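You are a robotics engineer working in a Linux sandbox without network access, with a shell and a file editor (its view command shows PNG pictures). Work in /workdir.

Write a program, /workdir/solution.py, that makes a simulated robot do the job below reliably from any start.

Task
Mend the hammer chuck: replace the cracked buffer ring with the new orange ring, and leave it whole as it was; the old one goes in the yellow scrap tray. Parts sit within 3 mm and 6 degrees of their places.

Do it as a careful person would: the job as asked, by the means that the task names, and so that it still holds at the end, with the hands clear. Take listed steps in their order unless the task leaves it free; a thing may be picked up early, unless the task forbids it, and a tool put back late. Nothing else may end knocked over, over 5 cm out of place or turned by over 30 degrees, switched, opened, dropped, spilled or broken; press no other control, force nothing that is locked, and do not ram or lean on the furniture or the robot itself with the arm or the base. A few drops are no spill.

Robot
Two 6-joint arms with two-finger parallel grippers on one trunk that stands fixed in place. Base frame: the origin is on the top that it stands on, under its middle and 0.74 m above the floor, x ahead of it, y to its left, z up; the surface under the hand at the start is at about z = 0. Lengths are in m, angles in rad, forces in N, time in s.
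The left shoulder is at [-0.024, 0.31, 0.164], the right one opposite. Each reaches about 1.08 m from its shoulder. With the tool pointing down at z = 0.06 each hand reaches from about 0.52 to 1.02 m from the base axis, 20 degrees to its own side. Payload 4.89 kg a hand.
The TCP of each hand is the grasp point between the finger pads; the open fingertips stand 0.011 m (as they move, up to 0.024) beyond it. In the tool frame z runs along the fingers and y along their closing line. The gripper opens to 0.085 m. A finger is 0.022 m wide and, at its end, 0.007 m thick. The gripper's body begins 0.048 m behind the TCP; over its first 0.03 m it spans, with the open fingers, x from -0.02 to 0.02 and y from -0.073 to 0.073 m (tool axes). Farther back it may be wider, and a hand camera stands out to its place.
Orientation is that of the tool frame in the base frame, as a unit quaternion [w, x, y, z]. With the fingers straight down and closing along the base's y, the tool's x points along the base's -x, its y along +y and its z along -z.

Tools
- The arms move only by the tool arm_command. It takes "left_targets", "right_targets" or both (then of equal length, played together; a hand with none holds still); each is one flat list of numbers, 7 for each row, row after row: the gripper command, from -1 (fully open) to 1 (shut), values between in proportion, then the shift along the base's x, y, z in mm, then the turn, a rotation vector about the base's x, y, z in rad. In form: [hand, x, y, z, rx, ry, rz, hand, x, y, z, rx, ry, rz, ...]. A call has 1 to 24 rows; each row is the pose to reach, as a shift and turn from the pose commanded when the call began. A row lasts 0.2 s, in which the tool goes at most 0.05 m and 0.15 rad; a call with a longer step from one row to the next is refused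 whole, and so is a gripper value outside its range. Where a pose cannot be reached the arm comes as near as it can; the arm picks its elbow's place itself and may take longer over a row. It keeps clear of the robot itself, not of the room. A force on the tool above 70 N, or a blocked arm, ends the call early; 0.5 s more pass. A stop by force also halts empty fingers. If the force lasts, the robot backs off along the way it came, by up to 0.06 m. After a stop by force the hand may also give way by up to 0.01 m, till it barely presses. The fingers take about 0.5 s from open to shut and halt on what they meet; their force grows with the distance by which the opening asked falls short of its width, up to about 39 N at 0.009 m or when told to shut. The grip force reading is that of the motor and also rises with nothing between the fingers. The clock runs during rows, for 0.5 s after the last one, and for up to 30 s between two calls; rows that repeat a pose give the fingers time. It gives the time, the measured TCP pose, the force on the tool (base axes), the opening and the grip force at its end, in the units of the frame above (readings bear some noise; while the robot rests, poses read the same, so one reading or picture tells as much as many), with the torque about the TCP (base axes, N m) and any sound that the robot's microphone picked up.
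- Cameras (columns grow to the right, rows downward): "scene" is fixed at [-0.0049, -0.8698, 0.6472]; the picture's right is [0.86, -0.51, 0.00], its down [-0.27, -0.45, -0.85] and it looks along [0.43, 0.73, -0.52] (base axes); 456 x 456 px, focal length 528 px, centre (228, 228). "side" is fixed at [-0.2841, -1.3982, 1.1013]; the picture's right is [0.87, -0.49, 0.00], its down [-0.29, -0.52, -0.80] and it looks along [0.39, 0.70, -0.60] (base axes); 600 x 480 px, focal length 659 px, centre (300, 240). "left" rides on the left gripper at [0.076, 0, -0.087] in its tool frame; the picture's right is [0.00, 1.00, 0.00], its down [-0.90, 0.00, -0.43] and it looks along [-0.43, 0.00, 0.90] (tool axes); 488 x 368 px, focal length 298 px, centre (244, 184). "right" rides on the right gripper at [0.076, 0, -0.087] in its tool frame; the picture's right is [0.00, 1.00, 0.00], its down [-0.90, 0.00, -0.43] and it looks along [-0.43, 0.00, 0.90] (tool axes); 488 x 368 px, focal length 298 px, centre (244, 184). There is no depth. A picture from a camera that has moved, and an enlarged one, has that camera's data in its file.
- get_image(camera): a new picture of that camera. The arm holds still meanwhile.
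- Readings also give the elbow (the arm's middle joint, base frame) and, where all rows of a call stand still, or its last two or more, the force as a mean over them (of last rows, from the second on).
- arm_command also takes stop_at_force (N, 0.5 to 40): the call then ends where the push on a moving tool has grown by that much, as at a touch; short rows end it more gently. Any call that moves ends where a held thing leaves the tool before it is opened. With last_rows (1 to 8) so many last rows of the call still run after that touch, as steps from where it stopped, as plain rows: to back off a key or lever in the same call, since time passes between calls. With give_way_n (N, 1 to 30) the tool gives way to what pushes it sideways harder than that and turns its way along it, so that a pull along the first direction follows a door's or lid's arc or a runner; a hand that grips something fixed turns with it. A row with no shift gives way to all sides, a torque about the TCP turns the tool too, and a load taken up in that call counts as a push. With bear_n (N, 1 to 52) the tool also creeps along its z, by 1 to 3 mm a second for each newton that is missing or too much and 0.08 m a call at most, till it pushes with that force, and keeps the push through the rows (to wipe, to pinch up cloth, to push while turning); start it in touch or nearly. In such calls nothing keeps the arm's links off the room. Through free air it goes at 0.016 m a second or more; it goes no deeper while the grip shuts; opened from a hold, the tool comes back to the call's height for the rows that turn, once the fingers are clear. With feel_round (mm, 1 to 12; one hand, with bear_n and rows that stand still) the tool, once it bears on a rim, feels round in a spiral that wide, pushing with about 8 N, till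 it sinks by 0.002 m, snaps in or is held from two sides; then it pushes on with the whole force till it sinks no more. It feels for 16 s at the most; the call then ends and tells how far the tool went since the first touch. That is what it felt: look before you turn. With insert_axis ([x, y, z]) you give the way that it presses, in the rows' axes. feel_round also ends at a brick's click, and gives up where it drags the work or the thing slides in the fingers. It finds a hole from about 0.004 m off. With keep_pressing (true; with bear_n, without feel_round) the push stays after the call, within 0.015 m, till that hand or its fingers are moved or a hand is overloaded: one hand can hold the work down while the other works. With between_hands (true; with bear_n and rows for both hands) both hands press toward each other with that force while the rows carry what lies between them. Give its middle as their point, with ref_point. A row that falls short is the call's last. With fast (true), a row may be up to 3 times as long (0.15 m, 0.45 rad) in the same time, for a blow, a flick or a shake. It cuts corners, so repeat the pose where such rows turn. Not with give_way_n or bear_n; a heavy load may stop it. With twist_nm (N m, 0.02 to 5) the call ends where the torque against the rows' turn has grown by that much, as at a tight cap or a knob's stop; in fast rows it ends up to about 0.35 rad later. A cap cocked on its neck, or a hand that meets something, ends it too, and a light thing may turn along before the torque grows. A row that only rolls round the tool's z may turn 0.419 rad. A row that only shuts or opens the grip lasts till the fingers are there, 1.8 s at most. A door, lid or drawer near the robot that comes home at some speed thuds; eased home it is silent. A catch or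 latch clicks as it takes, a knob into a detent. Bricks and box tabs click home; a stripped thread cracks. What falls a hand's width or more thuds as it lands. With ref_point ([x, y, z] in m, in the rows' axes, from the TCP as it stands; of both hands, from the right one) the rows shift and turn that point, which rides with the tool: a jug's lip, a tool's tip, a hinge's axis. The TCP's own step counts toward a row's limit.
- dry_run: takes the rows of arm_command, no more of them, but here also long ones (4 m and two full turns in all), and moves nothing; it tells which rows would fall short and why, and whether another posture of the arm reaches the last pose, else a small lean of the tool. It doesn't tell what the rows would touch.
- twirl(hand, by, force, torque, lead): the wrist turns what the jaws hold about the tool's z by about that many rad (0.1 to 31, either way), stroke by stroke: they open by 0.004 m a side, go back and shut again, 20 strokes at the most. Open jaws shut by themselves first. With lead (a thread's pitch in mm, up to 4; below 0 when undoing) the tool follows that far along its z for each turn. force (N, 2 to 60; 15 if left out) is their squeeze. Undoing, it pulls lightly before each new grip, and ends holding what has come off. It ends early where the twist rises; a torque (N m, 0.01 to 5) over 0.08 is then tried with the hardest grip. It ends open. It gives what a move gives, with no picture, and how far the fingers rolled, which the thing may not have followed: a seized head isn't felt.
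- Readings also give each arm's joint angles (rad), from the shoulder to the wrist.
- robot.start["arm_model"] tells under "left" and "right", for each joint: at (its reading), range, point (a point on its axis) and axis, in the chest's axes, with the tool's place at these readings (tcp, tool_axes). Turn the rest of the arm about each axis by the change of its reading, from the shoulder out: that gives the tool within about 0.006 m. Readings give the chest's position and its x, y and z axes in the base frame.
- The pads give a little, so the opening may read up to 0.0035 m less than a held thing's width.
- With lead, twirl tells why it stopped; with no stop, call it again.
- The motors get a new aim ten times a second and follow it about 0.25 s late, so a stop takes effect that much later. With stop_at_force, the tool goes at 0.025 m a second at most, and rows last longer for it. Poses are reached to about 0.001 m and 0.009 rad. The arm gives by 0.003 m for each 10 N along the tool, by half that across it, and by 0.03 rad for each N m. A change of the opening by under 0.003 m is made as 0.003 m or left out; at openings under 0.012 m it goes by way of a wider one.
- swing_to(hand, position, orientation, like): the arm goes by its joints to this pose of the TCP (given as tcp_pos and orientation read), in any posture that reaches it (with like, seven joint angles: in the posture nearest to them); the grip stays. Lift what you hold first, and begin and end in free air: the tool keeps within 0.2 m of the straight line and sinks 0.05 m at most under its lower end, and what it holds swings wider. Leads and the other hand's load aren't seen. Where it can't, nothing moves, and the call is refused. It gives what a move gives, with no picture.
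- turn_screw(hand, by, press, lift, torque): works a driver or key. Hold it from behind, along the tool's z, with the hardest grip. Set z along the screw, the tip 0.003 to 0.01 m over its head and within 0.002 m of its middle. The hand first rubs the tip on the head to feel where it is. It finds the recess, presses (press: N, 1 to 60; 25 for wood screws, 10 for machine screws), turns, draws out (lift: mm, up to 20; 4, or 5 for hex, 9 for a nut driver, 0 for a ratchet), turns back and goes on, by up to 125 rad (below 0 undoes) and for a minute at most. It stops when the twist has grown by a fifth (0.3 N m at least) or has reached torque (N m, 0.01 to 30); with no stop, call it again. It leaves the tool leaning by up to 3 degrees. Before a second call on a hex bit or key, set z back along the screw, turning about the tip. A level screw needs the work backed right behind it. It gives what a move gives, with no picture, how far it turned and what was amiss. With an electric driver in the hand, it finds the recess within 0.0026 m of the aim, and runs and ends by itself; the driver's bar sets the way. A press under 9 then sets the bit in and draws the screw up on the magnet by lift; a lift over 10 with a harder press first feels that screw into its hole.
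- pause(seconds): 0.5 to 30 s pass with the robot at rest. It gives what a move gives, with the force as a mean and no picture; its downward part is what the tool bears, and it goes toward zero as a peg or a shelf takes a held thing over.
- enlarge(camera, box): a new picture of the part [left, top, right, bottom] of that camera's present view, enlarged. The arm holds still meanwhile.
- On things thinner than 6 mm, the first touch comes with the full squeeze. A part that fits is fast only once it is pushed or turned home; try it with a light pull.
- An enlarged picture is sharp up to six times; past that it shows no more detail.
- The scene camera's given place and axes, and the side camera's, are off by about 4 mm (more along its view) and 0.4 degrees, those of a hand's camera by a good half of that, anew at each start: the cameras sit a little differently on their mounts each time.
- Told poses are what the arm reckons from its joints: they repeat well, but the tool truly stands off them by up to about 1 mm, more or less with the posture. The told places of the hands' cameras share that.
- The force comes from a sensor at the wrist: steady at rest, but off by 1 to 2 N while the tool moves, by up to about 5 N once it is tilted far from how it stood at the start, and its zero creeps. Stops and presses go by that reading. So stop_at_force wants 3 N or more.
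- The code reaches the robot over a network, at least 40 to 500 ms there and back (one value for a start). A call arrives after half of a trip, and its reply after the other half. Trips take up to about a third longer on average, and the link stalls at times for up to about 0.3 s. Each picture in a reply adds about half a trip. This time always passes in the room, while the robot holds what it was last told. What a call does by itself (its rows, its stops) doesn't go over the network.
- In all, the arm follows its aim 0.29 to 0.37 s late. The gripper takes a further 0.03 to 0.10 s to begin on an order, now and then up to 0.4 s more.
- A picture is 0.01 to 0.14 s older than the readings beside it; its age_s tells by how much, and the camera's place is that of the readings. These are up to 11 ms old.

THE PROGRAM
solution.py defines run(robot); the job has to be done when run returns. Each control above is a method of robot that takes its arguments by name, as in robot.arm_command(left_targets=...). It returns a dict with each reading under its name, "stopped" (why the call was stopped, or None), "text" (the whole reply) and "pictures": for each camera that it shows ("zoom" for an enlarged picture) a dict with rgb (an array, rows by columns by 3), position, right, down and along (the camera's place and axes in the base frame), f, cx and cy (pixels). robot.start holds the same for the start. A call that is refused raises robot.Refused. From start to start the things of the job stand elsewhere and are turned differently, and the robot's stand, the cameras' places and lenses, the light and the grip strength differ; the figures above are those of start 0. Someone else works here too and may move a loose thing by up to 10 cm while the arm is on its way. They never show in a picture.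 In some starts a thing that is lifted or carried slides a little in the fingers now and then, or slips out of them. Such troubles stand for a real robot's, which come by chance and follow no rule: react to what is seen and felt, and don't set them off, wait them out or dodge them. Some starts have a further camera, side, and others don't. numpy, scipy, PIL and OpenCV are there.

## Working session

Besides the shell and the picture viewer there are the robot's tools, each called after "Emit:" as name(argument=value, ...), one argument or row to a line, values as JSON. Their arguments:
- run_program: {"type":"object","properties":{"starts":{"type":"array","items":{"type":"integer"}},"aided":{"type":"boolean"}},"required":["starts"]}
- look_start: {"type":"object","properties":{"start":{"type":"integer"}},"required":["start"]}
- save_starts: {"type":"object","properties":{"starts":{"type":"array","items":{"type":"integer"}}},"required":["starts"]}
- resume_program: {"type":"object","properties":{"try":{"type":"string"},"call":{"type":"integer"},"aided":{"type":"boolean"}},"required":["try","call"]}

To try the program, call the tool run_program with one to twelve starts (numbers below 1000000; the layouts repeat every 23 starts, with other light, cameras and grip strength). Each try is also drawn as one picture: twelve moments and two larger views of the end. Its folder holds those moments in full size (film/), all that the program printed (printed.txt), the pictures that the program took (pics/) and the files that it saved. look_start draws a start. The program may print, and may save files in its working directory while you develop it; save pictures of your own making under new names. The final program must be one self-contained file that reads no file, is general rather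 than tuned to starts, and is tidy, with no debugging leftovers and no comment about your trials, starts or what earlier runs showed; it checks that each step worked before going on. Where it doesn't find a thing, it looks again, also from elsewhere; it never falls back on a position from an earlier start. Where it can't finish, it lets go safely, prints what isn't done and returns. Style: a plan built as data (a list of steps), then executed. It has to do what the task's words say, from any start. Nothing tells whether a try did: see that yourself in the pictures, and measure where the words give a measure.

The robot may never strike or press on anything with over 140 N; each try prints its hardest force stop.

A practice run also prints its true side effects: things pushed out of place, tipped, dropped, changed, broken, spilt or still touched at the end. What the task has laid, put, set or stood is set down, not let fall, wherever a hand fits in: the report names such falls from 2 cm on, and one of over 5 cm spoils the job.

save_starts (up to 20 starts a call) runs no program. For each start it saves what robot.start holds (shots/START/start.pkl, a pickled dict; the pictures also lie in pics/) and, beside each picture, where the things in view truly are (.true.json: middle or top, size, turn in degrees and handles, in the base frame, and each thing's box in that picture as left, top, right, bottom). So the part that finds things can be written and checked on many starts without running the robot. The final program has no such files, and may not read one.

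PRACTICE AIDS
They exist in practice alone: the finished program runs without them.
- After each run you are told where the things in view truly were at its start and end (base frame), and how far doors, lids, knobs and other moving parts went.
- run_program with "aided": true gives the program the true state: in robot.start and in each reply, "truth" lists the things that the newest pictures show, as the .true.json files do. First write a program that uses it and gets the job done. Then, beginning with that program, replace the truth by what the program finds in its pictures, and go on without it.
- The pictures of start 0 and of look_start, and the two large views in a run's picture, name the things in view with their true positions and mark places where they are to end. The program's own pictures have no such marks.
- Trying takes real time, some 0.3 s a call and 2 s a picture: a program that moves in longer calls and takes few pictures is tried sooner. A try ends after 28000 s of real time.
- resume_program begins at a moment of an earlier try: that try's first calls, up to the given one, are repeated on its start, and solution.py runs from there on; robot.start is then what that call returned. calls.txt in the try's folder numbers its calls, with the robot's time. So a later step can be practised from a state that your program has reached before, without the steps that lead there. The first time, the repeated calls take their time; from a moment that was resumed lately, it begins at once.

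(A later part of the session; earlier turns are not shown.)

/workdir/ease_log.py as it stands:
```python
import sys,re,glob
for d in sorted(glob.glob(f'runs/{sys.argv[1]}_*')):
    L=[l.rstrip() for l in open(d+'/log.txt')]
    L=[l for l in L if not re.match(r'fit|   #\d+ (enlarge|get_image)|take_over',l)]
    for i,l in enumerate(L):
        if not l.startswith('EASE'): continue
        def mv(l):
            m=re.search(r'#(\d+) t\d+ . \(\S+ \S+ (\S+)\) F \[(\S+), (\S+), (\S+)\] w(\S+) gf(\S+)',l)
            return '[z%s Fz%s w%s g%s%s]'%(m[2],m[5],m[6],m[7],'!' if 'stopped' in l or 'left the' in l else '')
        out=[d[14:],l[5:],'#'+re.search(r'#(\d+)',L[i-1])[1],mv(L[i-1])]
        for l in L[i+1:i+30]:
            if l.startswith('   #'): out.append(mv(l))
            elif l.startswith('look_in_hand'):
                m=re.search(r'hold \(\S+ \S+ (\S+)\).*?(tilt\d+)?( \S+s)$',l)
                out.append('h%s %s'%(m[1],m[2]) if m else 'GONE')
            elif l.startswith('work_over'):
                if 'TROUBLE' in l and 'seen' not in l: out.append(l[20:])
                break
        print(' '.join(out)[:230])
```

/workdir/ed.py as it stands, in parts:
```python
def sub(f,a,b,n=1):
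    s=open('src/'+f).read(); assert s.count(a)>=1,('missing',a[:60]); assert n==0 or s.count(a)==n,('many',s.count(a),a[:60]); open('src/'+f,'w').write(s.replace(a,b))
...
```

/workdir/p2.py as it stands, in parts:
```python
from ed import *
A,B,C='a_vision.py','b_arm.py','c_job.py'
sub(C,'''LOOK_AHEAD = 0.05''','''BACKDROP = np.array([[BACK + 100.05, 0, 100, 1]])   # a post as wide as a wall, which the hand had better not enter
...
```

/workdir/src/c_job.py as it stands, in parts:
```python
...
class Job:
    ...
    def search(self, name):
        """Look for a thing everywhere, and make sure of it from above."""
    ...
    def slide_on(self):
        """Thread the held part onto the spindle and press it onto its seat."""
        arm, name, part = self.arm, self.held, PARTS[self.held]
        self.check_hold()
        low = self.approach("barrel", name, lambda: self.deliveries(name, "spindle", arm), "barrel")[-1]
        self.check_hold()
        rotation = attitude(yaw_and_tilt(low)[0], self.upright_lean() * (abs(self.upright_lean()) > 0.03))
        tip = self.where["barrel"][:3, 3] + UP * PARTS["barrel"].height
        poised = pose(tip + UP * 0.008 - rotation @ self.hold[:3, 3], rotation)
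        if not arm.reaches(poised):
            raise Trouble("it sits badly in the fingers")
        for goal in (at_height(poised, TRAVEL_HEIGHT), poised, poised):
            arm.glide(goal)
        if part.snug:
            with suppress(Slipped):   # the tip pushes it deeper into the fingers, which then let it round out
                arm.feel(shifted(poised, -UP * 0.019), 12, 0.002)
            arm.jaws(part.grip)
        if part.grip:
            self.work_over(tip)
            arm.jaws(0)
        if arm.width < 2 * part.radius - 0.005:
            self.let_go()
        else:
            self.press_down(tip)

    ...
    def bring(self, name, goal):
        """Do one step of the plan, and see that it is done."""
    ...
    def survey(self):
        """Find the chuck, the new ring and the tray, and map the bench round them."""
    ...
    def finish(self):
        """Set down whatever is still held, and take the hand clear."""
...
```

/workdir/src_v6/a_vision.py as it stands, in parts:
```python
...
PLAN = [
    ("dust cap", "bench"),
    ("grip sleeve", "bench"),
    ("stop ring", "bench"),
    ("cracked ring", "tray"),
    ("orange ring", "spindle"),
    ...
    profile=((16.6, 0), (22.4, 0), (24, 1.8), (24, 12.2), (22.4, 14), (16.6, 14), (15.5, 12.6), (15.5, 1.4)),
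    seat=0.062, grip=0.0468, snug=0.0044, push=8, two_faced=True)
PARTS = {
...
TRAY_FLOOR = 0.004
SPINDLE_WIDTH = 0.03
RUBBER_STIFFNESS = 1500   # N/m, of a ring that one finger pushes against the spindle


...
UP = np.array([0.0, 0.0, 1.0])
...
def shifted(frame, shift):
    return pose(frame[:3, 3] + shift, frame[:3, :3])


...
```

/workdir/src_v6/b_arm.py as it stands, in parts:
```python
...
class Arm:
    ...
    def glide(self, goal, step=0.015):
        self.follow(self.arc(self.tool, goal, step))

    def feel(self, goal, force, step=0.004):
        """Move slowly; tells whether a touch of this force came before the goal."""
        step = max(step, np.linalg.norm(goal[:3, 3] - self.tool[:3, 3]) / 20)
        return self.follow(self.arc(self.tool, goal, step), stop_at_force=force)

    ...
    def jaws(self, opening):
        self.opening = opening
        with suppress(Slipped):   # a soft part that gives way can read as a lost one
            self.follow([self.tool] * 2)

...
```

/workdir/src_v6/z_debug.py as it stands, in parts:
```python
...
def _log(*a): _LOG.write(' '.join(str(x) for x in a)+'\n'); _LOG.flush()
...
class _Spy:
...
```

Emit:
run_program(
  starts=[88,90,98,99,103,105,106],
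  aided=true,
)

```text
start 88: the program ran to its end; ended at 867 s after 573 calls; force stops 0; side effects: none; picture: runs/070_start88/film.png
truly, at the start (base frame, m): hammer nose barrel middle [0.305, -0.387, 0.064], turned -72.0 degrees; orange ring middle [0.42, -0.334, 0.007], turned 70.0 degrees; grey grip sleeve middle [0.305, -0.387, 0.083], turned -72.0 degrees; black dust cap middle [0.305, -0.387, 0.12], turned -72.0 degrees; scrap tray top [0.471, -0.52, 0.004], turned -90.0 degrees; yellow scrap tray middle [0.471, -0.52, 0.015], turned -90.0 degrees; hammer chuck leaflet middle [0.637, -0.402, 0.133], turned -88.0 degrees; upper drill shell middle [0.392, -0.032, 0.012], turned -90.0 degrees; drill battery middle [0.259, 0.015, 0.024], turned -90.0 degrees; grey terminal block middle [0.491, 0.065, 0.015], turned -90.0 degrees; green control board middle [0.491, 0.125, 0.016], turned -90.0 degrees; lower drill shell middle [0.337, 0.166, 0.018], turned -90.0 degrees; short bronze ring gear middle [0.416, -0.75, 0.007], turned -90.0 degrees; tall black ring gear middle [0.326, -0.75, 0.01], turned -90.0 degrees; blue capacitor middle [0.491, 0.18, 0.015], turned -90.0 degrees; gearbox end cover middle [0.503, -0.75, 0.008], turned -90.0 degrees
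truly, at the end (base frame, m): hammer nose barrel middle [0.304, -0.386, 0.064], turned -72.0 degrees; orange ring middle [0.305, -0.386, 0.069], turned -53.0 degrees; bronze stop ring middle [0.395, -0.235, 0.005], turned -72.0 degrees; grey grip sleeve middle [0.33, -0.52, 0.025], turned -72.0 degrees; black dust cap middle [0.305, -0.26, 0.012], turned -133.0 degrees; cracked buffer ring middle [0.471, -0.52, 0.011], turned -114.0 degrees; scrap tray top [0.471, -0.52, 0.004], turned -90.0 degrees; yellow scrap tray middle [0.471, -0.52, 0.015], turned -90.0 degrees; hammer chuck leaflet middle [0.637, -0.402, 0.133], turned -88.0 degrees
cycle 0.0405 0.0462
cycle 0.0385 0.0462
orange ring: it slipped out of the fingers
cycle 0.0405 0.0462
orange ring: it slipped out of the fingers
cycle 0.0385 0.0462
cycle 0.0405 0.0462
orange ring: the fingers are empty
cycle 0.0385 0.0462

start 90: the program ran to its end; ended at 1075 s after 684 calls; force stops 0; side effects: none; picture: runs/070_start90/film.png
truly, at the start (base frame, m): hammer nose barrel middle [0.334, -0.184, 0.064], turned -137.0 degrees; orange ring middle [0.258, -0.422, 0.007], turned -131.0 degrees; grey grip sleeve middle [0.334, -0.184, 0.083], turned -137.0 degrees; black dust cap middle [0.334, -0.184, 0.12], turned -137.0 degrees; scrap tray top [0.375, -0.337, 0.004], turned 12.0 degrees; short bronze ring gear middle [0.416, -0.6, 0.007], turned -90.0 degrees; hammer chuck leaflet middle [0.578, -0.189, 0.133], turned -92.0 degrees; tall black ring gear middle [0.326, -0.6, 0.01], turned -90.0 degrees; gearbox end cover middle [0.503, -0.6, 0.008], turned -90.0 degrees; gearbox housing middle [0.336, -0.72, 0.038], turned -90.0 degrees; yellow scrap tray middle [0.375,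 -0.337, 0.015], turned 12.0 degrees; large ball bearing middle [0.426, -0.73, 0.005], turned -90.0 degrees; upper drill shell middle [0.392, 0.118, 0.012], turned -90.0 degrees; grey terminal block middle [0.491, 0.215, 0.015], turned -90.0 degrees; green control board middle [0.491, 0.275, 0.016], turned -90.0 degrees
truly, at the end (base frame, m): hammer nose barrel middle [0.334, -0.183, 0.064], turned -137.0 degrees; orange ring middle [0.334, -0.183, 0.069], turned -127.0 degrees; bronze stop ring middle [0.406, -0.077, 0.005], turned -122.0 degrees; grey grip sleeve middle [0.261, -0.071, 0.025], turned -137.0 degrees; black dust cap middle [0.22, -0.242, 0.012], turned -137.0 degrees; cracked buffer ring middle [0.375, -0.336, 0.011], turned -125.0 degrees; scrap tray top [0.375, -0.337, 0.004], turned 12.0 degrees; hammer chuck leaflet middle [0.578, -0.189, 0.133], turned -92.0 degrees; yellow scrap tray middle [0.375, -0.337, 0.015], turned 12.0 degrees; upper drill shell middle [0.392, 0.118, 0.012], turned -90.0 degrees
cycle 0.0405 0.0462
orange ring: it slipped out of the fingers
cycle 0.0385 0.0462
orange ring: it does not go over the tip of the spindle
orange ring: it slipped out of the fingers
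orange ring: the fingers are empty
cycle 0.0405 0.0462
orange ring: it slipped out of the fingers
orange ring: it slipped out of the fingers
orange ring: the orange ring is not where it was
orange ring: it slipped out of the fingers
cycle 0.0385 0.0462
orange ring: it slipped out of the fingers
cycle 0.0405 0.0462
cycle 0.0385 0.0462

start 98: the program ran to its end; ended at 963 s after 646 calls; force stops 0; side effects: none; picture: runs/070_start98/film.png
truly, at the start (base frame, m): hammer nose barrel middle [0.401, -0.134, 0.064], turned -124.0 degrees; orange ring middle [0.191, -0.266, 0.007], turned 131.0 degrees; grey grip sleeve middle [0.401, -0.134, 0.083], turned -124.0 degrees; black dust cap middle [0.401, -0.134, 0.12], turned -124.0 degrees; scrap tray top [0.405, -0.319, 0.004], turned -132.0 degrees; upper drill shell middle [0.392, 0.118, 0.012], turned -90.0 degrees; hammer chuck leaflet middle [0.612, -0.22, 0.133], turned -87.0 degrees; short bronze ring gear middle [0.416, -0.6, 0.007], turned -90.0 degrees; yellow scrap tray middle [0.405, -0.319, 0.015], turned -132.0 degrees; grey terminal block middle [0.491, 0.215, 0.015], turned -90.0 degrees; tall black ring gear middle [0.326, -0.6, 0.01], turned -90.0 degrees; gearbox end cover middle [0.503, -0.6, 0.008], turned -90.0 degrees; green control board middle [0.491, 0.275, 0.016], turned -90.0 degrees; cordless drill leaflet middle [0.637, 0.345, 0.133], turned -90.0 degrees; gearbox housing middle [0.336, -0.72, 0.038], turned -90.0 degrees; large ball bearing middle [0.426, -0.73, 0.005], turned -90.0 degrees
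truly, at the end (base frame, m): hammer nose barrel middle [0.401, -0.134, 0.064], turned -124.0 degrees; orange ring middle [0.401, -0.133, 0.069], turned 123.0 degrees; bronze stop ring middle [0.388, -0.004, 0.005], turned -140.0 degrees; grey grip sleeve middle [0.275, -0.181, 0.025], turned -124.0 degrees; black dust cap middle [0.309, -0.046, 0.012], turned -124.0 degrees; cracked buffer ring middle [0.404, -0.316, 0.011], turned 132.0 degrees; scrap tray top [0.405, -0.319, 0.004], turned -132.0 degrees; hammer chuck leaflet middle [0.612, -0.22, 0.133], turned -87.0 degrees; yellow scrap tray middle [0.405, -0.319, 0.015], turned -132.0 degrees; upper drill shell middle [0.392, 0.118, 0.012], turned -90.0 degrees
stop ring: it slipped out of the fingers
cycle 0.0405 0.0462
orange ring: the fingers are empty
cycle 0.0385 0.0462
orange ring: it slipped out of the fingers
cycle 0.0405 0.0462
cycle 0.0385 0.0462
orange ring: it slipped out of the fingers
orange ring: the orange ring is not where it was
orange ring: the orange ring could not be measured at rest
orange ring: the orange ring is not where it was
cycle 0.0405 0.0462
orange ring: it slipped out of the fingers
cycle 0.0385 0.0462
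orange ring: it is not seen between the fingers

start 99: the program ran to its end; ended at 898 s after 626 calls; force stops 0; side effects: none; picture: runs/070_start99/film.png
truly, at the start (base frame, m): hammer nose barrel middle [0.222, -0.178, 0.064], turned -95.0 degrees; orange ring middle [0.336, -0.209, 0.007], turned 109.0 degrees; grey grip sleeve middle [0.222, -0.178, 0.083], turned -95.0 degrees; black dust cap middle [0.222, -0.178, 0.12], turned -95.0 degrees; scrap tray top [0.277, -0.381, 0.004], turned 156.0 degrees; mixer gearbox leaflet middle [0.548, -0.845, 0.133], turned -90.0 degrees; hammer chuck leaflet middle [0.545, -0.22, 0.133], turned -91.0 degrees; gearbox end cover middle [0.403, -0.6, 0.008], turned -90.0 degrees; short bronze ring gear middle [0.316, -0.6, 0.007], turned -90.0 degrees; large ball bearing middle [0.326, -0.73, 0.005], turned -90.0 degrees; gearbox housing middle [0.236, -0.72, 0.038], turned -90.0 degrees; upper drill shell middle [0.292, 0.118, 0.012], turned -90.0 degrees
truly, at the end (base frame, m): hammer nose barrel middle [0.223, -0.178, 0.064], turned -95.0 degrees; orange ring middle [0.223, -0.178, 0.069], turned 80.0 degrees; bronze stop ring middle [0.11, -0.24, 0.005], turned -126.0 degrees; grey grip sleeve middle [0.184, -0.05, 0.025], turned -95.0 degrees; black dust cap middle [0.11, -0.12, 0.012], turned -96.0 degrees; cracked buffer ring middle [0.277, -0.382, 0.011], turned -63.0 degrees; scrap tray top [0.277, -0.381, 0.004], turned 156.0 degrees; yellow scrap tray middle [0.277, -0.381, 0.015], turned 156.0 degrees; hammer chuck leaflet middle [0.545, -0.22, 0.133], turned -91.0 degrees; upper drill shell middle [0.292, 0.118, 0.012], turned -90.0 degrees
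cycle 0.0405 0.0462
orange ring: it slipped out of the fingers
orange ring: it slipped out of the fingers
cycle 0.0385 0.0462
orange ring: it slipped out of the fingers
cycle 0.0405 0.0462
orange ring: it slipped out of the fingers
orange ring: it slipped out of the fingers
cycle 0.0385 0.0462
orange ring: it slipped out of the fingers
orange ring: it slipped out of the fingers
cycle 0.0405 0.0462
cycle 0.0385 0.0462

start 103: the program ran to its end; ended at 647 s after 487 calls; force stops 0; side effects: none; picture: runs/070_start103/film.png
truly, at the start (base frame, m): hammer nose barrel middle [0.299, -0.196, 0.064], turned -88.0 degrees; orange ring middle [0.446, -0.367, 0.007], turned -72.0 degrees; grey grip sleeve middle [0.299, -0.196, 0.083], turned -88.0 degrees; black dust cap middle [0.299, -0.196, 0.12], turned -88.0 degrees; scrap tray top [0.447, -0.256, 0.004], turned 156.0 degrees; short bronze ring gear middle [0.416, -0.6, 0.007], turned -90.0 degrees; gearbox end cover middle [0.503, -0.6, 0.008], turned -90.0 degrees; tall black ring gear middle [0.326, -0.6, 0.01], turned -90.0 degrees; large ball bearing middle [0.426, -0.73, 0.005], turned -90.0 degrees; gearbox housing middle [0.336, -0.72, 0.038], turned -90.0 degrees; upper drill shell middle [0.392, 0.118, 0.012], turned -90.0 degrees; mixer gearbox leaflet middle [0.648, -0.845, 0.133], turned -90.0 degrees; hammer chuck leaflet middle [0.635, -0.216, 0.133], turned -90.0 degrees; yellow scrap tray middle [0.447, -0.256, 0.015], turned 156.0 degrees; drill battery middle [0.259, 0.165, 0.024], turned -90.0 degrees
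truly, at the end (base frame, m): hammer nose barrel middle [0.299, -0.196, 0.064], turned -88.0 degrees; orange ring middle [0.116, -0.319, 0.024], turned 15.0 degrees; bronze stop ring middle [0.4, -0.114, 0.005], turned -88.0 degrees; grey grip sleeve middle [0.18, -0.134, 0.025], turned -118.0 degrees; black dust cap middle [0.285, -0.07, 0.012], turned -88.0 degrees; cracked buffer ring middle [0.446, -0.255, 0.011], turned -141.0 degrees; scrap tray top [0.447, -0.256, 0.004], turned 156.0 degrees; green control board middle [0.491, 0.275, 0.016], turned -90.0 degrees; grey terminal block middle [0.491, 0.215, 0.015], turned -90.0 degrees; lower drill shell middle [0.337, 0.316, 0.018], turned -90.0 degrees; cordless drill leaflet middle [0.637, 0.345, 0.133], turned -90.0 degrees; blue capacitor middle [0.491, 0.33, 0.015], turned -90.0 degrees; upper drill shell middle [0.392, 0.118, 0.012], turned -90.0 degrees; drill battery middle [0.259, 0.165, 0.024], turned -90.0 degrees; drill motor middle [0.494, 0.41, 0.018], turned -90.0 degrees; yellow scrap tray middle [0.447, -0.256, 0.015], turned 156.0 degrees
cycle 0.0405 0.0462
cycle 0.0385 0.0462
orange ring: it slipped out of the fingers
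orange ring: it slipped out of the fingers
cycle 0.0405 0.0462
orange ring: the fingers are empty
orange ring: the right hand finds no way to the orange ring
orange ring: the right hand finds no way to the orange ring
orange ring: the right hand finds no way to the orange ring
orange ring: the right hand finds no way to the orange ring
orange ring: the right hand finds no way to the orange ring
orange ring: the right hand finds no way to the orange ring
orange ring: the right hand finds no way to the orange ring
orange ring: the right hand finds no way to the orange ring
orange ring: the right hand finds no way to the orange ring
orange ring: the right hand finds no way to the orange ring
orange ring: the right hand finds no way to the orange ring
orange ring: the right hand finds no way to the orange ring
orange ring: the right hand finds no way to the orange ring
orange ring: the right hand finds no way to the orange ring
orange ring: the right hand finds no way to the orange ring
orange ring: the right hand finds no way to the orange ring
orange ring: the right hand finds no way to the orange ring
orange ring: the right hand finds no way to the orange ring
orange ring: the right hand finds no way to the orange ring
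orange ring: the right hand finds no way to the orange ring
orange ring: the right hand finds no way to the orange ring
orange ring: the right hand finds no way to the orange ring
orange ring: the right hand finds no way to the orange ring
~~~~~~^^^^^^^^^^^^^^^^^^^^^^^
  File "solution.py", line 1481, in g
    try: r=f(self,*a,**k)
           ~^^^^^^^^^^^^^
  File "solution.py", line 1413, in bring
    raise Trouble(f"the {name} could not be brought to the {goal}")
<run_path>.Trouble: the orange ring could not be brought to the bench

start 105: the program ran to its end; ended at 889 s after 585 calls; force stops 0; side effects: none; picture: runs/070_start105/film.png
truly, at the start (base frame, m): hammer nose barrel middle [0.377, -0.146, 0.064], turned -107.0 degrees; orange ring middle [0.199, -0.407, 0.007], turned -154.0 degrees; grey grip sleeve middle [0.377, -0.146, 0.083], turned -107.0 degrees; black dust cap middle [0.377, -0.146, 0.12], turned -107.0 degrees; scrap tray top [0.375, -0.33, 0.004], turned 31.0 degrees; tall black ring gear middle [0.326, -0.6, 0.01], turned -90.0 degrees; short bronze ring gear middle [0.416, -0.6, 0.007], turned -90.0 degrees; upper drill shell middle [0.392, 0.118, 0.012], turned -90.0 degrees; gearbox housing middle [0.336, -0.72, 0.038], turned -90.0 degrees; gearbox end cover middle [0.503, -0.6, 0.008], turned -90.0 degrees; hammer chuck leaflet middle [0.598, -0.246, 0.133], turned -85.0 degrees; large ball bearing middle [0.426, -0.73, 0.005], turned -90.0 degrees; yellow scrap tray middle [0.375, -0.33, 0.015], turned 31.0 degrees; drill battery middle [0.259, 0.165, 0.024], turned -90.0 degrees
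truly, at the end (base frame, m): hammer nose barrel middle [0.379, -0.146, 0.064], turned -107.0 degrees; orange ring middle [0.379, -0.146, 0.069], turned -172.0 degrees; bronze stop ring middle [0.279, -0.235, 0.005], turned -107.0 degrees; grey grip sleeve middle [0.379, -0.01, 0.025], turned -122.0 degrees; black dust cap middle [0.253, -0.115, 0.012], turned -107.0 degrees; cracked buffer ring middle [0.377, -0.329, 0.011], turned 132.0 degrees; scrap tray top [0.375, -0.33, 0.004], turned 31.0 degrees; hammer chuck leaflet middle [0.598, -0.246, 0.133], turned -85.0 degrees; yellow scrap tray middle [0.375, -0.33, 0.015], turned 31.0 degrees; upper drill shell middle [0.392, 0.118, 0.012], turned -90.0 degrees
cycle 0.0405 0.0462
orange ring: it sits badly in the fingers
cycle 0.0385 0.0462
cycle 0.0405 0.0462
orange ring: it slipped out of the fingers
cycle 0.0385 0.0462
cycle 0.0405 0.0462
orange ring: it is not seen between the fingers
cycle 0.0385 0.0462

start 106: the program ran to its end; ended at 998 s after 614 calls; force stops 0; side effects: none; picture: runs/070_start106/film.png
truly, at the start (base frame, m): hammer nose barrel middle [0.401, -0.287, 0.064], turned -151.0 degrees; orange ring middle [0.352, -0.454, 0.007], turned 36.0 degrees; grey grip sleeve middle [0.401, -0.287, 0.083], turned -151.0 degrees; black dust cap middle [0.401, -0.287, 0.12], turned -151.0 degrees; scrap tray top [0.471, -0.47, 0.004], turned -90.0 degrees; yellow scrap tray middle [0.471, -0.47, 0.015], turned -90.0 degrees; short bronze ring gear middle [0.416, -0.7, 0.007], turned -90.0 degrees; gearbox end cover middle [0.503, -0.7, 0.008], turned -90.0 degrees; tall black ring gear middle [0.326, -0.7, 0.01], turned -90.0 degrees; upper drill shell middle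 [0.392, 0.018, 0.012], turned -90.0 degrees; drill battery middle [0.259, 0.065, 0.024], turned -90.0 degrees; grey terminal block middle [0.491, 0.115, 0.015], turned -90.0 degrees; gearbox housing middle [0.336, -0.82, 0.038], turned -90.0 degrees; large ball bearing middle [0.426, -0.83, 0.005], turned -90.0 degrees; hammer chuck leaflet middle [0.635, -0.259, 0.133], turned -91.0 degrees; green control board middle [0.491, 0.175, 0.016], turned -90.0 degrees
truly, at the end (base frame, m): hammer nose barrel middle [0.401, -0.287, 0.064], turned -151.0 degrees; orange ring middle [0.401, -0.287, 0.069], turned 37.0 degrees; bronze stop ring middle [0.475, -0.195, 0.005], turned -151.0 degrees; grey grip sleeve middle [0.3, -0.2, 0.025], turned 179.0 degrees; black dust cap middle [0.4, -0.16, 0.012], turned -136.0 degrees; cracked buffer ring middle [0.471, -0.47, 0.011], turned 103.0 degrees; scrap tray top [0.471, -0.47, 0.004], turned -90.0 degrees; hammer chuck leaflet middle [0.635, -0.259, 0.133], turned -91.0 degrees; cordless drill leaflet middle [0.637, 0.245, 0.133], turned -90.0 degrees; blue capacitor middle [0.491, 0.23, 0.015], turned -90.0 degrees; lower drill shell middle [0.337, 0.216, 0.018], turned -90.0 degrees; drill motor middle [0.494, 0.31, 0.018], turned -90.0 degrees; green control board middle [0.491, 0.175, 0.016], turned -90.0 degrees; grey terminal block middle [0.491, 0.115, 0.015], turned -90.0 degrees; yellow scrap tray middle [0.471, -0.47, 0.015], turned -90.0 degrees; drill battery middle [0.259, 0.065, 0.024], turned -90.0 degrees
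cycle 0.0405 0.0462
orange ring: it is not seen between the fingers
orange ring: it slipped out of the fingers
cycle 0.0385 0.0462
orange ring: it slipped out of the fingers
cycle 0.0405 0.0462
orange ring: it is not seen between the fingers
cycle 0.0385 0.0462
orange ring: it is not seen between the fingers
cycle 0.0405 0.0462
cycle 0.0385 0.0462
orange ring: it slipped out of the fingers
```

```bash
cd /workdir && cp final_v4.py solution.py && python3 ease_log.py 070 | sed 's/Fz/F/g; s/tilt/t/g' | cut -c1-175
```

```text
103 40.5>46.2 #168 [z142.1 F3.7 w42.3 g3.8] [z140.3 F0.3 w47.3 g0.5] h17.7 t4 [z137.4 F1.6 w46.1 g3.2] h14.0 t1 [z132.2 F0.3 w47.6 g5.3] h13.6 t2 [z129.0 F0.3 w47.6 g6.9] h13.
103 38.5>46.2 #236 [z143.6 F6.9 w42.0 g8.3] [z143.5 F0.5 w47.6 g2.4] h27.1 t6 [z139.1 F1.0 w47.6 g2.3] h26.8 t3
103 40.5>46.2 #327 [z141.8 F3.9 w42.0 g4.0] [z140.0 F0.9 w48.1 g2.4] h17.6 t9 [z136.1 F0.9 w47.6 g2.2] h17.2 t6 [z132.8 F0.7 w47.6 g1.9] h17.4 t1
105 40.5>46.2 #204 [z141.9 F3.4 w43.2 g4.5] [z140.6 F-0.2 w46.8 g0.7] h16.8 t8 [z137.2 F0.1 w47.6 g2.1] h17.7 t5 [z133.4 F0.1 w47.6 g2.2] h17.7 t0
105 38.5>46.2 #269 [z142.6 F6.0 w41.6 g8.4] [z142.5 F0.1 w47.6 g2.8] h17.8 t13 [z136.3 F-0.1 w47.6 g2.8] h17.6 t1 [z132.9 F0.2 w47.6 g2.9] h17.4 t1
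105 40.5>46.2 #335 [z140.3 F2.3 w42.4 g4.3] [z140.2 F0.0 w47.3 g0.5] h19.6 t6 [z135.6 F-0.1 w47.6 g2.3] h21.6 t3
105 38.5>46.2 #412 [z141.0 F5.1 w41.1 g5.8] [z140.7 F-0.2 w46.8 g0.5] h15.7 t8 [z135.7 F0.1 w47.6 g1.8] h16.6 t6 [z131.8 F-0.3 w47.6 g2.2] h16.0 t0
105 40.5>46.2 #503 [z143.5 F4.2 w42.4 g3.7] [z143.4 F0.0 w46.3 g0.5] h17.0 t1 [z137.2 F0.5 w47.6 g3.6] h16.8 t8 [z133.3 F0.2 w47.6 g3.2] h16.5 t3
105 38.5>46.2 #568 [z144.1 F9.6 w42.9 g11.4] [z144.0 F0.1 w46.3 g0.9] h17.8 t5 [z136.0 F2.0 w47.6 g3.8] h17.3 t9 [z133.3 F1.2 w47.6 g3.3] h17.2 t0
106 40.5>46.2 #179 [z143.3 F4.2 w42.1 g5.2] [z143.3 F0.1 w46.4 g0.0] GONE
106 38.5>46.2 #253 [z142.6 F6.5 w41.3 g9.8] [z142.9 F0.3 w46.0 g0.7] h18.1 t5 [z136.7 F0.3 w47.6 g4.5] h18.1 t1 [z133.6 F0.3 w47.6 g4.3] h18.8 t1
106 40.5>46.2 #332 [z143.0 F4.9 w41.3 g7.1] [z143.1 F0.3 w46.8 g0.1] GONE
106 38.5>46.2 #398 [z142.3 F0.0 w37.4 g7.3!] [z142.4 F0.2 w46.4 g0.8] h24.6 t10 [z140.1 F0.1 w48.8 g8.2] h30.8 t10 [z138.9 F1.1 w48.8 g8.0] GONE
106 38.5>46.2 #451 [z141.9 F4.4 w40.6 g7.3] [z141.9 F0.3 w46.4 g0.6] h19.0 t2 [z136.5 F0.7 w47.6 g4.0] h16.7 t1 [z132.7 F0.4 w47.6 g4.7] h16.6 t1
106 40.5>46.2 #518 [z142.9 F4.4 w42.1 g5.0] [z140.6 F0.3 w47.6 g2.8] h27.4 t2
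106 38.5>46.2 #598 [z142.7 F3.1 w40.2 g4.8] [z141.4 F0.3 w48.0 g4.4] h23.3 t5 [z138.1 F0.5 w48.0 g7.1] h20.8 t5 [z137.2 F0.3 w48.0 g6.8] h21.7 t3
88 40.5>46.2 #172 [z143.4 F6.1 w42.8 g7.8] [z143.4 F-0.3 w46.5 g0.0] h19.5 t6 [z137.7 F-0.3 w47.6 g4.5] h17.6 t2 [z133.2 F-0.2 w47.6 g4.0] h17.9 t2
88 38.5>46.2 #237 [z142.5 F3.4 w40.0 g4.8] [z142.5 F-0.9 w46.8 g0.8] h25.8 t15 [z139.3 F-0.5 w48.4 g8.7] h22.4 t13 [z136.9 F-0.9 w48.4 g7.7] h19.1 t5 [z134.6 F-0.6 w47.9 g7.5]
88 40.5>46.2 #307 [z142.9 F4.0 w42.0 g5.0] [z142.8 F-0.5 w47.9 g3.0] h22.8 t8 [z137.9 F0.9 w47.9 g8.0] h22.9 t2
88 38.5>46.2 #371 [z142.5 F3.3 w40.9 g7.6] [z142.5 F-0.9 w46.5 g0.4] h17.2 t5 [z136.7 F-0.8 w47.6 g4.0] h16.7 t5 [z133.1 F-1.1 w47.6 g4.4] h17.0 t2
88 40.5>46.2 #437 [z142.3 F5.0 w42.8 g8.5] [z142.2 F-1.2 w46.5 g0.6] h18.0 t6 [z136.0 F-1.6 w47.6 g3.8] h15.4 t2 [z132.1 F-2.0 w47.6 g3.7] h15.9 t2
88 38.5>46.2 #556 [z149.2 F-0.3 w40.0 g4.8!] [z149.1 F-0.3 w46.8 g1.3] h27.3 t175 [z143.5 F-0.3 w47.6 g8.1] h27.0 t175
90 40.5>46.2 #179 [z142.2 F3.4 w42.8 g4.8] [z141.1 F0.0 w46.8 g0.5] h17.6 t2 [z136.3 F-0.5 w47.6 g2.3] h15.9 t2 [z131.7 F0.0 w47.6 g1.7] h15.6 t2
90 38.5>46.2 #259 [z143.5 F5.8 w42.0 g7.4] [z143.4 F-0.3 w47.6 g2.2] h19.7 t23 [z136.9 F1.3 w47.6 g1.2] h15.1 t18 [z133.5 F1.7 w47.6 g2.2] h11.9 t18 [z129.1 F1.2 w47.6 g1.9] h
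90 38.5>46.2 #313 [z143.8 F5.8 w41.6 g6.8] [z143.7 F0.1 w47.6 g1.9] h30.8 t1
90 40.5>46.2 #405 [z142.5 F4.6 w43.2 g5.6] [z142.6 F-0.7 w46.8 g0.1] h18.6 t10 [z135.9 F-0.4 w47.6 g2.3] h20.0 t3
90 38.5>46.2 #522 [z141.7 F4.0 w41.6 g7.0] [z140.7 F-0.3 w47.6 g1.7] h18.6 t7 [z136.1 F-0.4 w47.6 g2.0] h18.6 t0 [z134.3 F-0.2 w47.6 g1.9] h18.6 t0
90 40.5>46.2 #602 [z143.1 F4.3 w43.2 g5.4] [z143.0 F-0.2 w47.2 g0.4] h24.7 t6 [z138.7 F-0.8 w47.6 g3.7] h23.1 t6 [z136.5 F-0.6 w47.6 g3.8] h22.6 t2
90 38.5>46.2 #671 [z144.0 F5.2 w42.0 g8.6] [z143.9 F-0.8 w47.6 g1.9] h26.7 t6 [z138.6 F-0.5 w47.6 g2.0] h26.6 t4
98 40.5>46.2 #187 [z142.8 F4.8 w43.2 g4.2] [z142.7 F0.5 w46.9 g1.1] h18.8 t8 [z137.9 F0.4 w47.9 g2.7] h18.4 t8 [z133.8 F0.5 w47.5 g1.8] h18.1 t1
98 38.5>46.2 #276 [z143.3 F7.2 w41.9 g7.6] [z143.2 F0.7 w47.5 g2.5] h23.2 t9 [z137.0 F0.1 w47.5 g1.7] h23.3 t2
98 40.5>46.2 #357 [z142.0 F3.9 w42.9 g4.2] [z141.8 F0.2 w46.9 g0.9] h18.4 t4 [z136.7 F0.8 w47.9 g2.2] h20.7 t4
98 38.5>46.2 #419 [z147.3 F4.9 w42.2 g7.5] [z147.3 F0.6 w46.5 g0.7] h21.8 t5 [z141.0 F0.0 w47.5 g2.8] h22.3 t5 [z138.7 F1.1 w47.5 g3.4] h22.6 t0
98 40.5>46.2 #559 [z141.9 F4.6 w43.2 g5.8] [z141.8 F0.4 w47.5 g1.4] h19.8 t15 [z136.4 F0.4 w47.5 g2.2] h20.1 t1
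98 38.5>46.2 #635 [z142.8 F5.6 w42.2 g6.7] [z142.8 F0.0 w46.9 g0.1] GONE
99 40.5>46.2 #183 [z142.6 F3.3 w42.8 g4.7] [z142.6 F0.2 w47.5 g1.3] h23.3 t9 [z138.6 F2.1 w47.5 g4.3] h23.5 t2
99 38.5>46.2 #296 [z143.4 F4.0 w41.3 g7.5] [z143.7 F-0.5 w46.5 g0.9] h18.2 t4 [z137.6 F-0.6 w47.5 g2.1] h17.7 t2 [z133.5 F-0.2 w47.5 g2.9] h18.1 t2
99 40.5>46.2 #361 [z140.5 F2.9 w42.0 g3.6] [z139.3 F-0.9 w47.5 g1.6] h17.9 t12 [z136.2 F-0.6 w47.5 g2.1] h18.4 t4 [z134.2 F-0.5 w47.5 g1.6] h18.4 t2
99 38.5>46.2 #445 [z142.8 F4.9 w41.3 g6.8] [z142.8 F-0.9 w47.5 g1.4] h21.3 t5 [z137.2 F0.2 w47.5 g2.9] h21.7 t6 [z134.5 F-0.5 w47.5 g2.3] h21.7 t3
99 40.5>46.2 #538 [z140.8 F3.4 w42.8 g5.3] [z140.8 F-0.8 w46.5 g0.9] h16.2 t3 [z135.7 F-0.1 w47.3 g2.8] h13.7 t8 [z131.9 F0.7 w47.5 g2.6] h13.1 t3 [z128.0 F-0.5 w47.5 g2.2] h1
99 38.5>46.2 #606 [z142.2 F3.2 w40.8 g5.6] [z140.6 F0.0 w46.7 g0.0] h16.8 t9 [z136.2 F0.1 w47.5 g2.2] h17.5 t6 [z133.9 F0.0 w47.5 g2.0] h17.6 t3 [z131.2 F0.3 w47.5 g1.9] h17.7
```

```bash
cd /workdir && cat > slip_ctx.py <<'E'
import sys,re,glob
for d in sorted(glob.glob(f'runs/{sys.argv[1]}_*')):
    L=[l.rstrip() for l in open(d+'/log.txt')]
    L=[l for l in L if not re.match(r'fit|   #\d+ (enlarge|get_image)|take_over',l)]
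    c=[i for i,l in enumerate(L) if l.startswith('CYCLE')][0]
    for i,l in enumerate(L):
        if i>c and 'TROUBLE' in l and 'TROUBLE' not in L[i-1] and ('slipped' in l or 'empty' in l):
            ms=[x for x in L[:i] if x.startswith('   #')][-3:]
            o=[]
            for x in ms:
                m=re.search(r'#(\d+) t\d+ . \(\S+ \S+ (\S+)\) F \[(\S+), (\S+), (\S+)\] w(\S+) gf(\S+)',x); o.append('#%s z%s w%s g%s'%(m[1],m[2],m[6],m[7]))
            nxt=[x for x in L[i:i+14] if x.startswith('spot') and 'orange' in x and 'True' in x][:1]
            print(d[14:],l.split()[0],l[-8:],' | '.join(o),'->',nxt and re.search(r'True (\(.*?\))',nxt[0])[1])
E
python3 slip_ctx.py 070
```

```text
103 pick  fingers #255 z85.9 w62.9 g0.0 | #256 z85.9 w47.6 g2.7 | #257 z170.8 w46.7 g0.2 -> (299.2 -196.8 69.0)
103 pick  fingers #269 z84.8 w60.9 g0.2 | #270 z84.9 w48.1 g3.3 | #271 z172.5 w46.4 g0.2 -> (299.1 -196.6 69.0)
103 look_in_hand re empty #350 z86.4 w47.6 g1.9 | #351 z189.4 w46.7 g0.5 | #352 z190.1 w0.0 g18.8 -> []
105 pick  fingers #355 z85.7 w47.6 g3.9 | #356 z85.7 w47.6 g3.2 | #357 z169.8 w46.8 g0.0 -> (379.6 -146.1 69.0)
106 pick  fingers #195 z85.4 w60.5 g0.0 | #196 z85.4 w47.6 g4.3 | #197 z167.1 w46.4 g0.0 -> (401.3 -287.4 69.0)
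106 pick  fingers #275 z84.6 w63.2 g0.0 | #276 z84.5 w47.6 g4.1 | #277 z159.2 w46.4 g0.8 -> (401.6 -289.2 126.9)
106 pick  fingers #561 z23.3 w62.8 g0.0 | #562 z23.3 w40.6 g5.2 | #563 z65.2 w38.6 g0.0 -> (348.9 -409.1 7.0)
88 pick  fingers #264 z85.7 w62.7 g0.1 | #265 z85.7 w47.6 g5.3 | #266 z160.9 w46.5 g1.1 -> []
88 set_aside  fingers #334 z190.5 w27.7 g40.5 | #336 z189.8 w27.7 g40.7 | #337 z163.1 w0.0 g33.3 -> (415.5 -341.6 7.0)
88 look_in_hand re empty #461 z189.6 w46.8 g1.0 | #462 z190.5 w46.5 g0.9 | #463 z190.2 w0.0 g34.3 -> []
90 pick  fingers #201 z85.8 w60.4 g0.1 | #202 z86.2 w47.6 g1.3 | #203 z172.3 w47.2 g0.0 -> (331.1 -181.4 128.4)
90 pick  fingers #331 z85.3 w47.6 g2.0 | #332 z85.3 w47.6 g1.8 | #333 z173.3 w46.0 g0.0 -> (333.2 -182.2 69.0)
90 look_in_hand re empty #349 z189.8 w46.8 g0.0 | #350 z189.5 w46.8 g0.1 | #351 z189.6 w0.0 g15.7 -> (333.0 -182.6 69.0)
90 pick  fingers #424 z85.0 w62.8 g0.0 | #425 z85.2 w47.6 g2.2 | #426 z177.4 w46.8 g0.0 -> (331.6 -183.1 127.5)
90 pick  fingers #439 z144.7 w48.0 g4.5 | #440 z144.4 w48.0 g3.8 | #441 z166.9 w46.8 g0.1 -> (332.1 -185.2 127.6)
90 pick  fingers #478 z145.9 w48.0 g5.5 | #479 z145.9 w48.0 g5.8 | #480 z162.5 w45.6 g1.4 -> []
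90 pick  fingers #544 z86.1 w60.8 g0.0 | #545 z85.4 w47.6 g4.3 | #546 z165.3 w46.4 g0.1 -> (332.8 -182.5 69.0)
98 look_in_hand re empty #211 z86.1 w47.5 g1.7 | #212 z189.7 w45.9 g0.0 | #213 z189.6 w0.0 g17.5 -> (401.3 -131.2 128.8)
98 pick  fingers #297 z85.5 w62.7 g0.1 | #298 z85.6 w47.5 g2.8 | #299 z175.1 w46.5 g0.0 -> (401.4 -133.2 69.0)
98 pick  fingers #441 z85.4 w62.7 g0.0 | #442 z85.7 w47.5 g2.8 | #443 z176.4 w45.9 g0.0 -> (404.2 -130.8 124.9)
98 pick  fingers #578 z85.1 w62.7 g0.0 | #579 z85.3 w47.5 g2.4 | #580 z176.7 w46.5 g0.1 -> (401.1 -133.1 69.0)
99 pick  fingers #203 z86.0 w62.8 g0.1 | #204 z86.3 w47.5 g2.6 | #205 z171.6 w46.5 g0.1 -> (223.7 -178.7 69.0)
99 pick  fingers #217 z84.9 w60.5 g0.1 | #218 z85.0 w48.0 g2.5 | #219 z171.1 w46.5 g0.2 -> (223.8 -181.0 127.8)
99 pick  fingers #259 z23.3 w62.8 g0.1 | #260 z24.1 w40.8 g5.3 | #261 z75.8 w38.0 g0.1 -> (349.1 -204.8 7.0)
99 pick  fingers #384 z85.1 w60.5 g0.1 | #385 z85.3 w47.5 g2.5 | #386 z175.5 w46.7 g0.2 -> (223.5 -178.5 69.0)
99 set_aside  fingers #407 z189.9 w31.2 g22.0 | #409 z189.5 w31.2 g21.9 | #410 z83.3 w0.0 g19.1 -> (349.9 -198.5 7.0)
99 pick  fingers #467 z85.3 w62.8 g0.0 | #468 z85.3 w47.5 g2.6 | #469 z176.3 w47.5 g0.0 -> (224.2 -178.7 69.0)
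99 pick  fingers #481 z85.6 w62.8 g0.0 | #482 z85.6 w48.0 g4.8 | #483 z164.5 w46.0 g0.0 -> (224.0 -178.5 69.0)
```

```bash
cd /workdir && python3 - <<'E'
from ed import *
sub('c_job.py','''                arm.feel(shifted(poised, -UP * 0.019), 12, 0.002)
            arm.jaws(part.grip)
''','''                arm.feel(shifted(poised, -UP * 0.019), 12, 0.002)
            with suppress(Slipped):   # eased under load, or all the way, it would shoot down the spindle
                arm.glide(shifted(arm.tool, UP * 0.0025))
            arm.jaws(part.grip - THREADING_PINCH)
''')
sub('a_vision.py','''SPINDLE_WIDTH = 0.03
''','''SPINDLE_WIDTH = 0.03
THREADING_PINCH = 0.001   # how far a rubber ring stays squashed while it goes over the spindle's tip
''')
sub('a_vision.py','snug=0.0044','snug=0.0054')
E
cat > exp7.py <<'E'

# ======== experiment: how far to ease the fingers on the ring
import inspect as _ins
_jaws=Arm.jaws
def _j(self,opening):
    if _ins.stack()[1].function=='slide_on' and opening>0.04: _log('EASE','%.1f'%(1000*opening))
    _jaws(self,opening)
Arm.jaws=_j
def run(robot):
    global THREADING_PINCH
    spy=_Spy(robot)
    for t in robot.start.get('truth',[]): _T[t['name']]=t
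    job=Job(spy)
    try:
        job.survey()
        for step in PLAN[:4]: job.bring(*step)
        for k,e in enumerate((0.0012,0.0006)*3):
            if k: job.bring('orange ring','bench')
            THREADING_PINCH=e; _log('CYCLE',k,e); print('c',k)
            job.bring('orange ring','spindle'); print('on')
    except Exception:
        _log(_tb.format_exc()); print(_tb.format_exc()[-100:])
    job.finish()
E
cat src/a_vision.py src/b_arm.py src/c_job.py src/z_debug.py exp7.py > solution.py && python3 -c "import ast;ast.parse(open('solution.py').read())"
```

```text
(no output)
```

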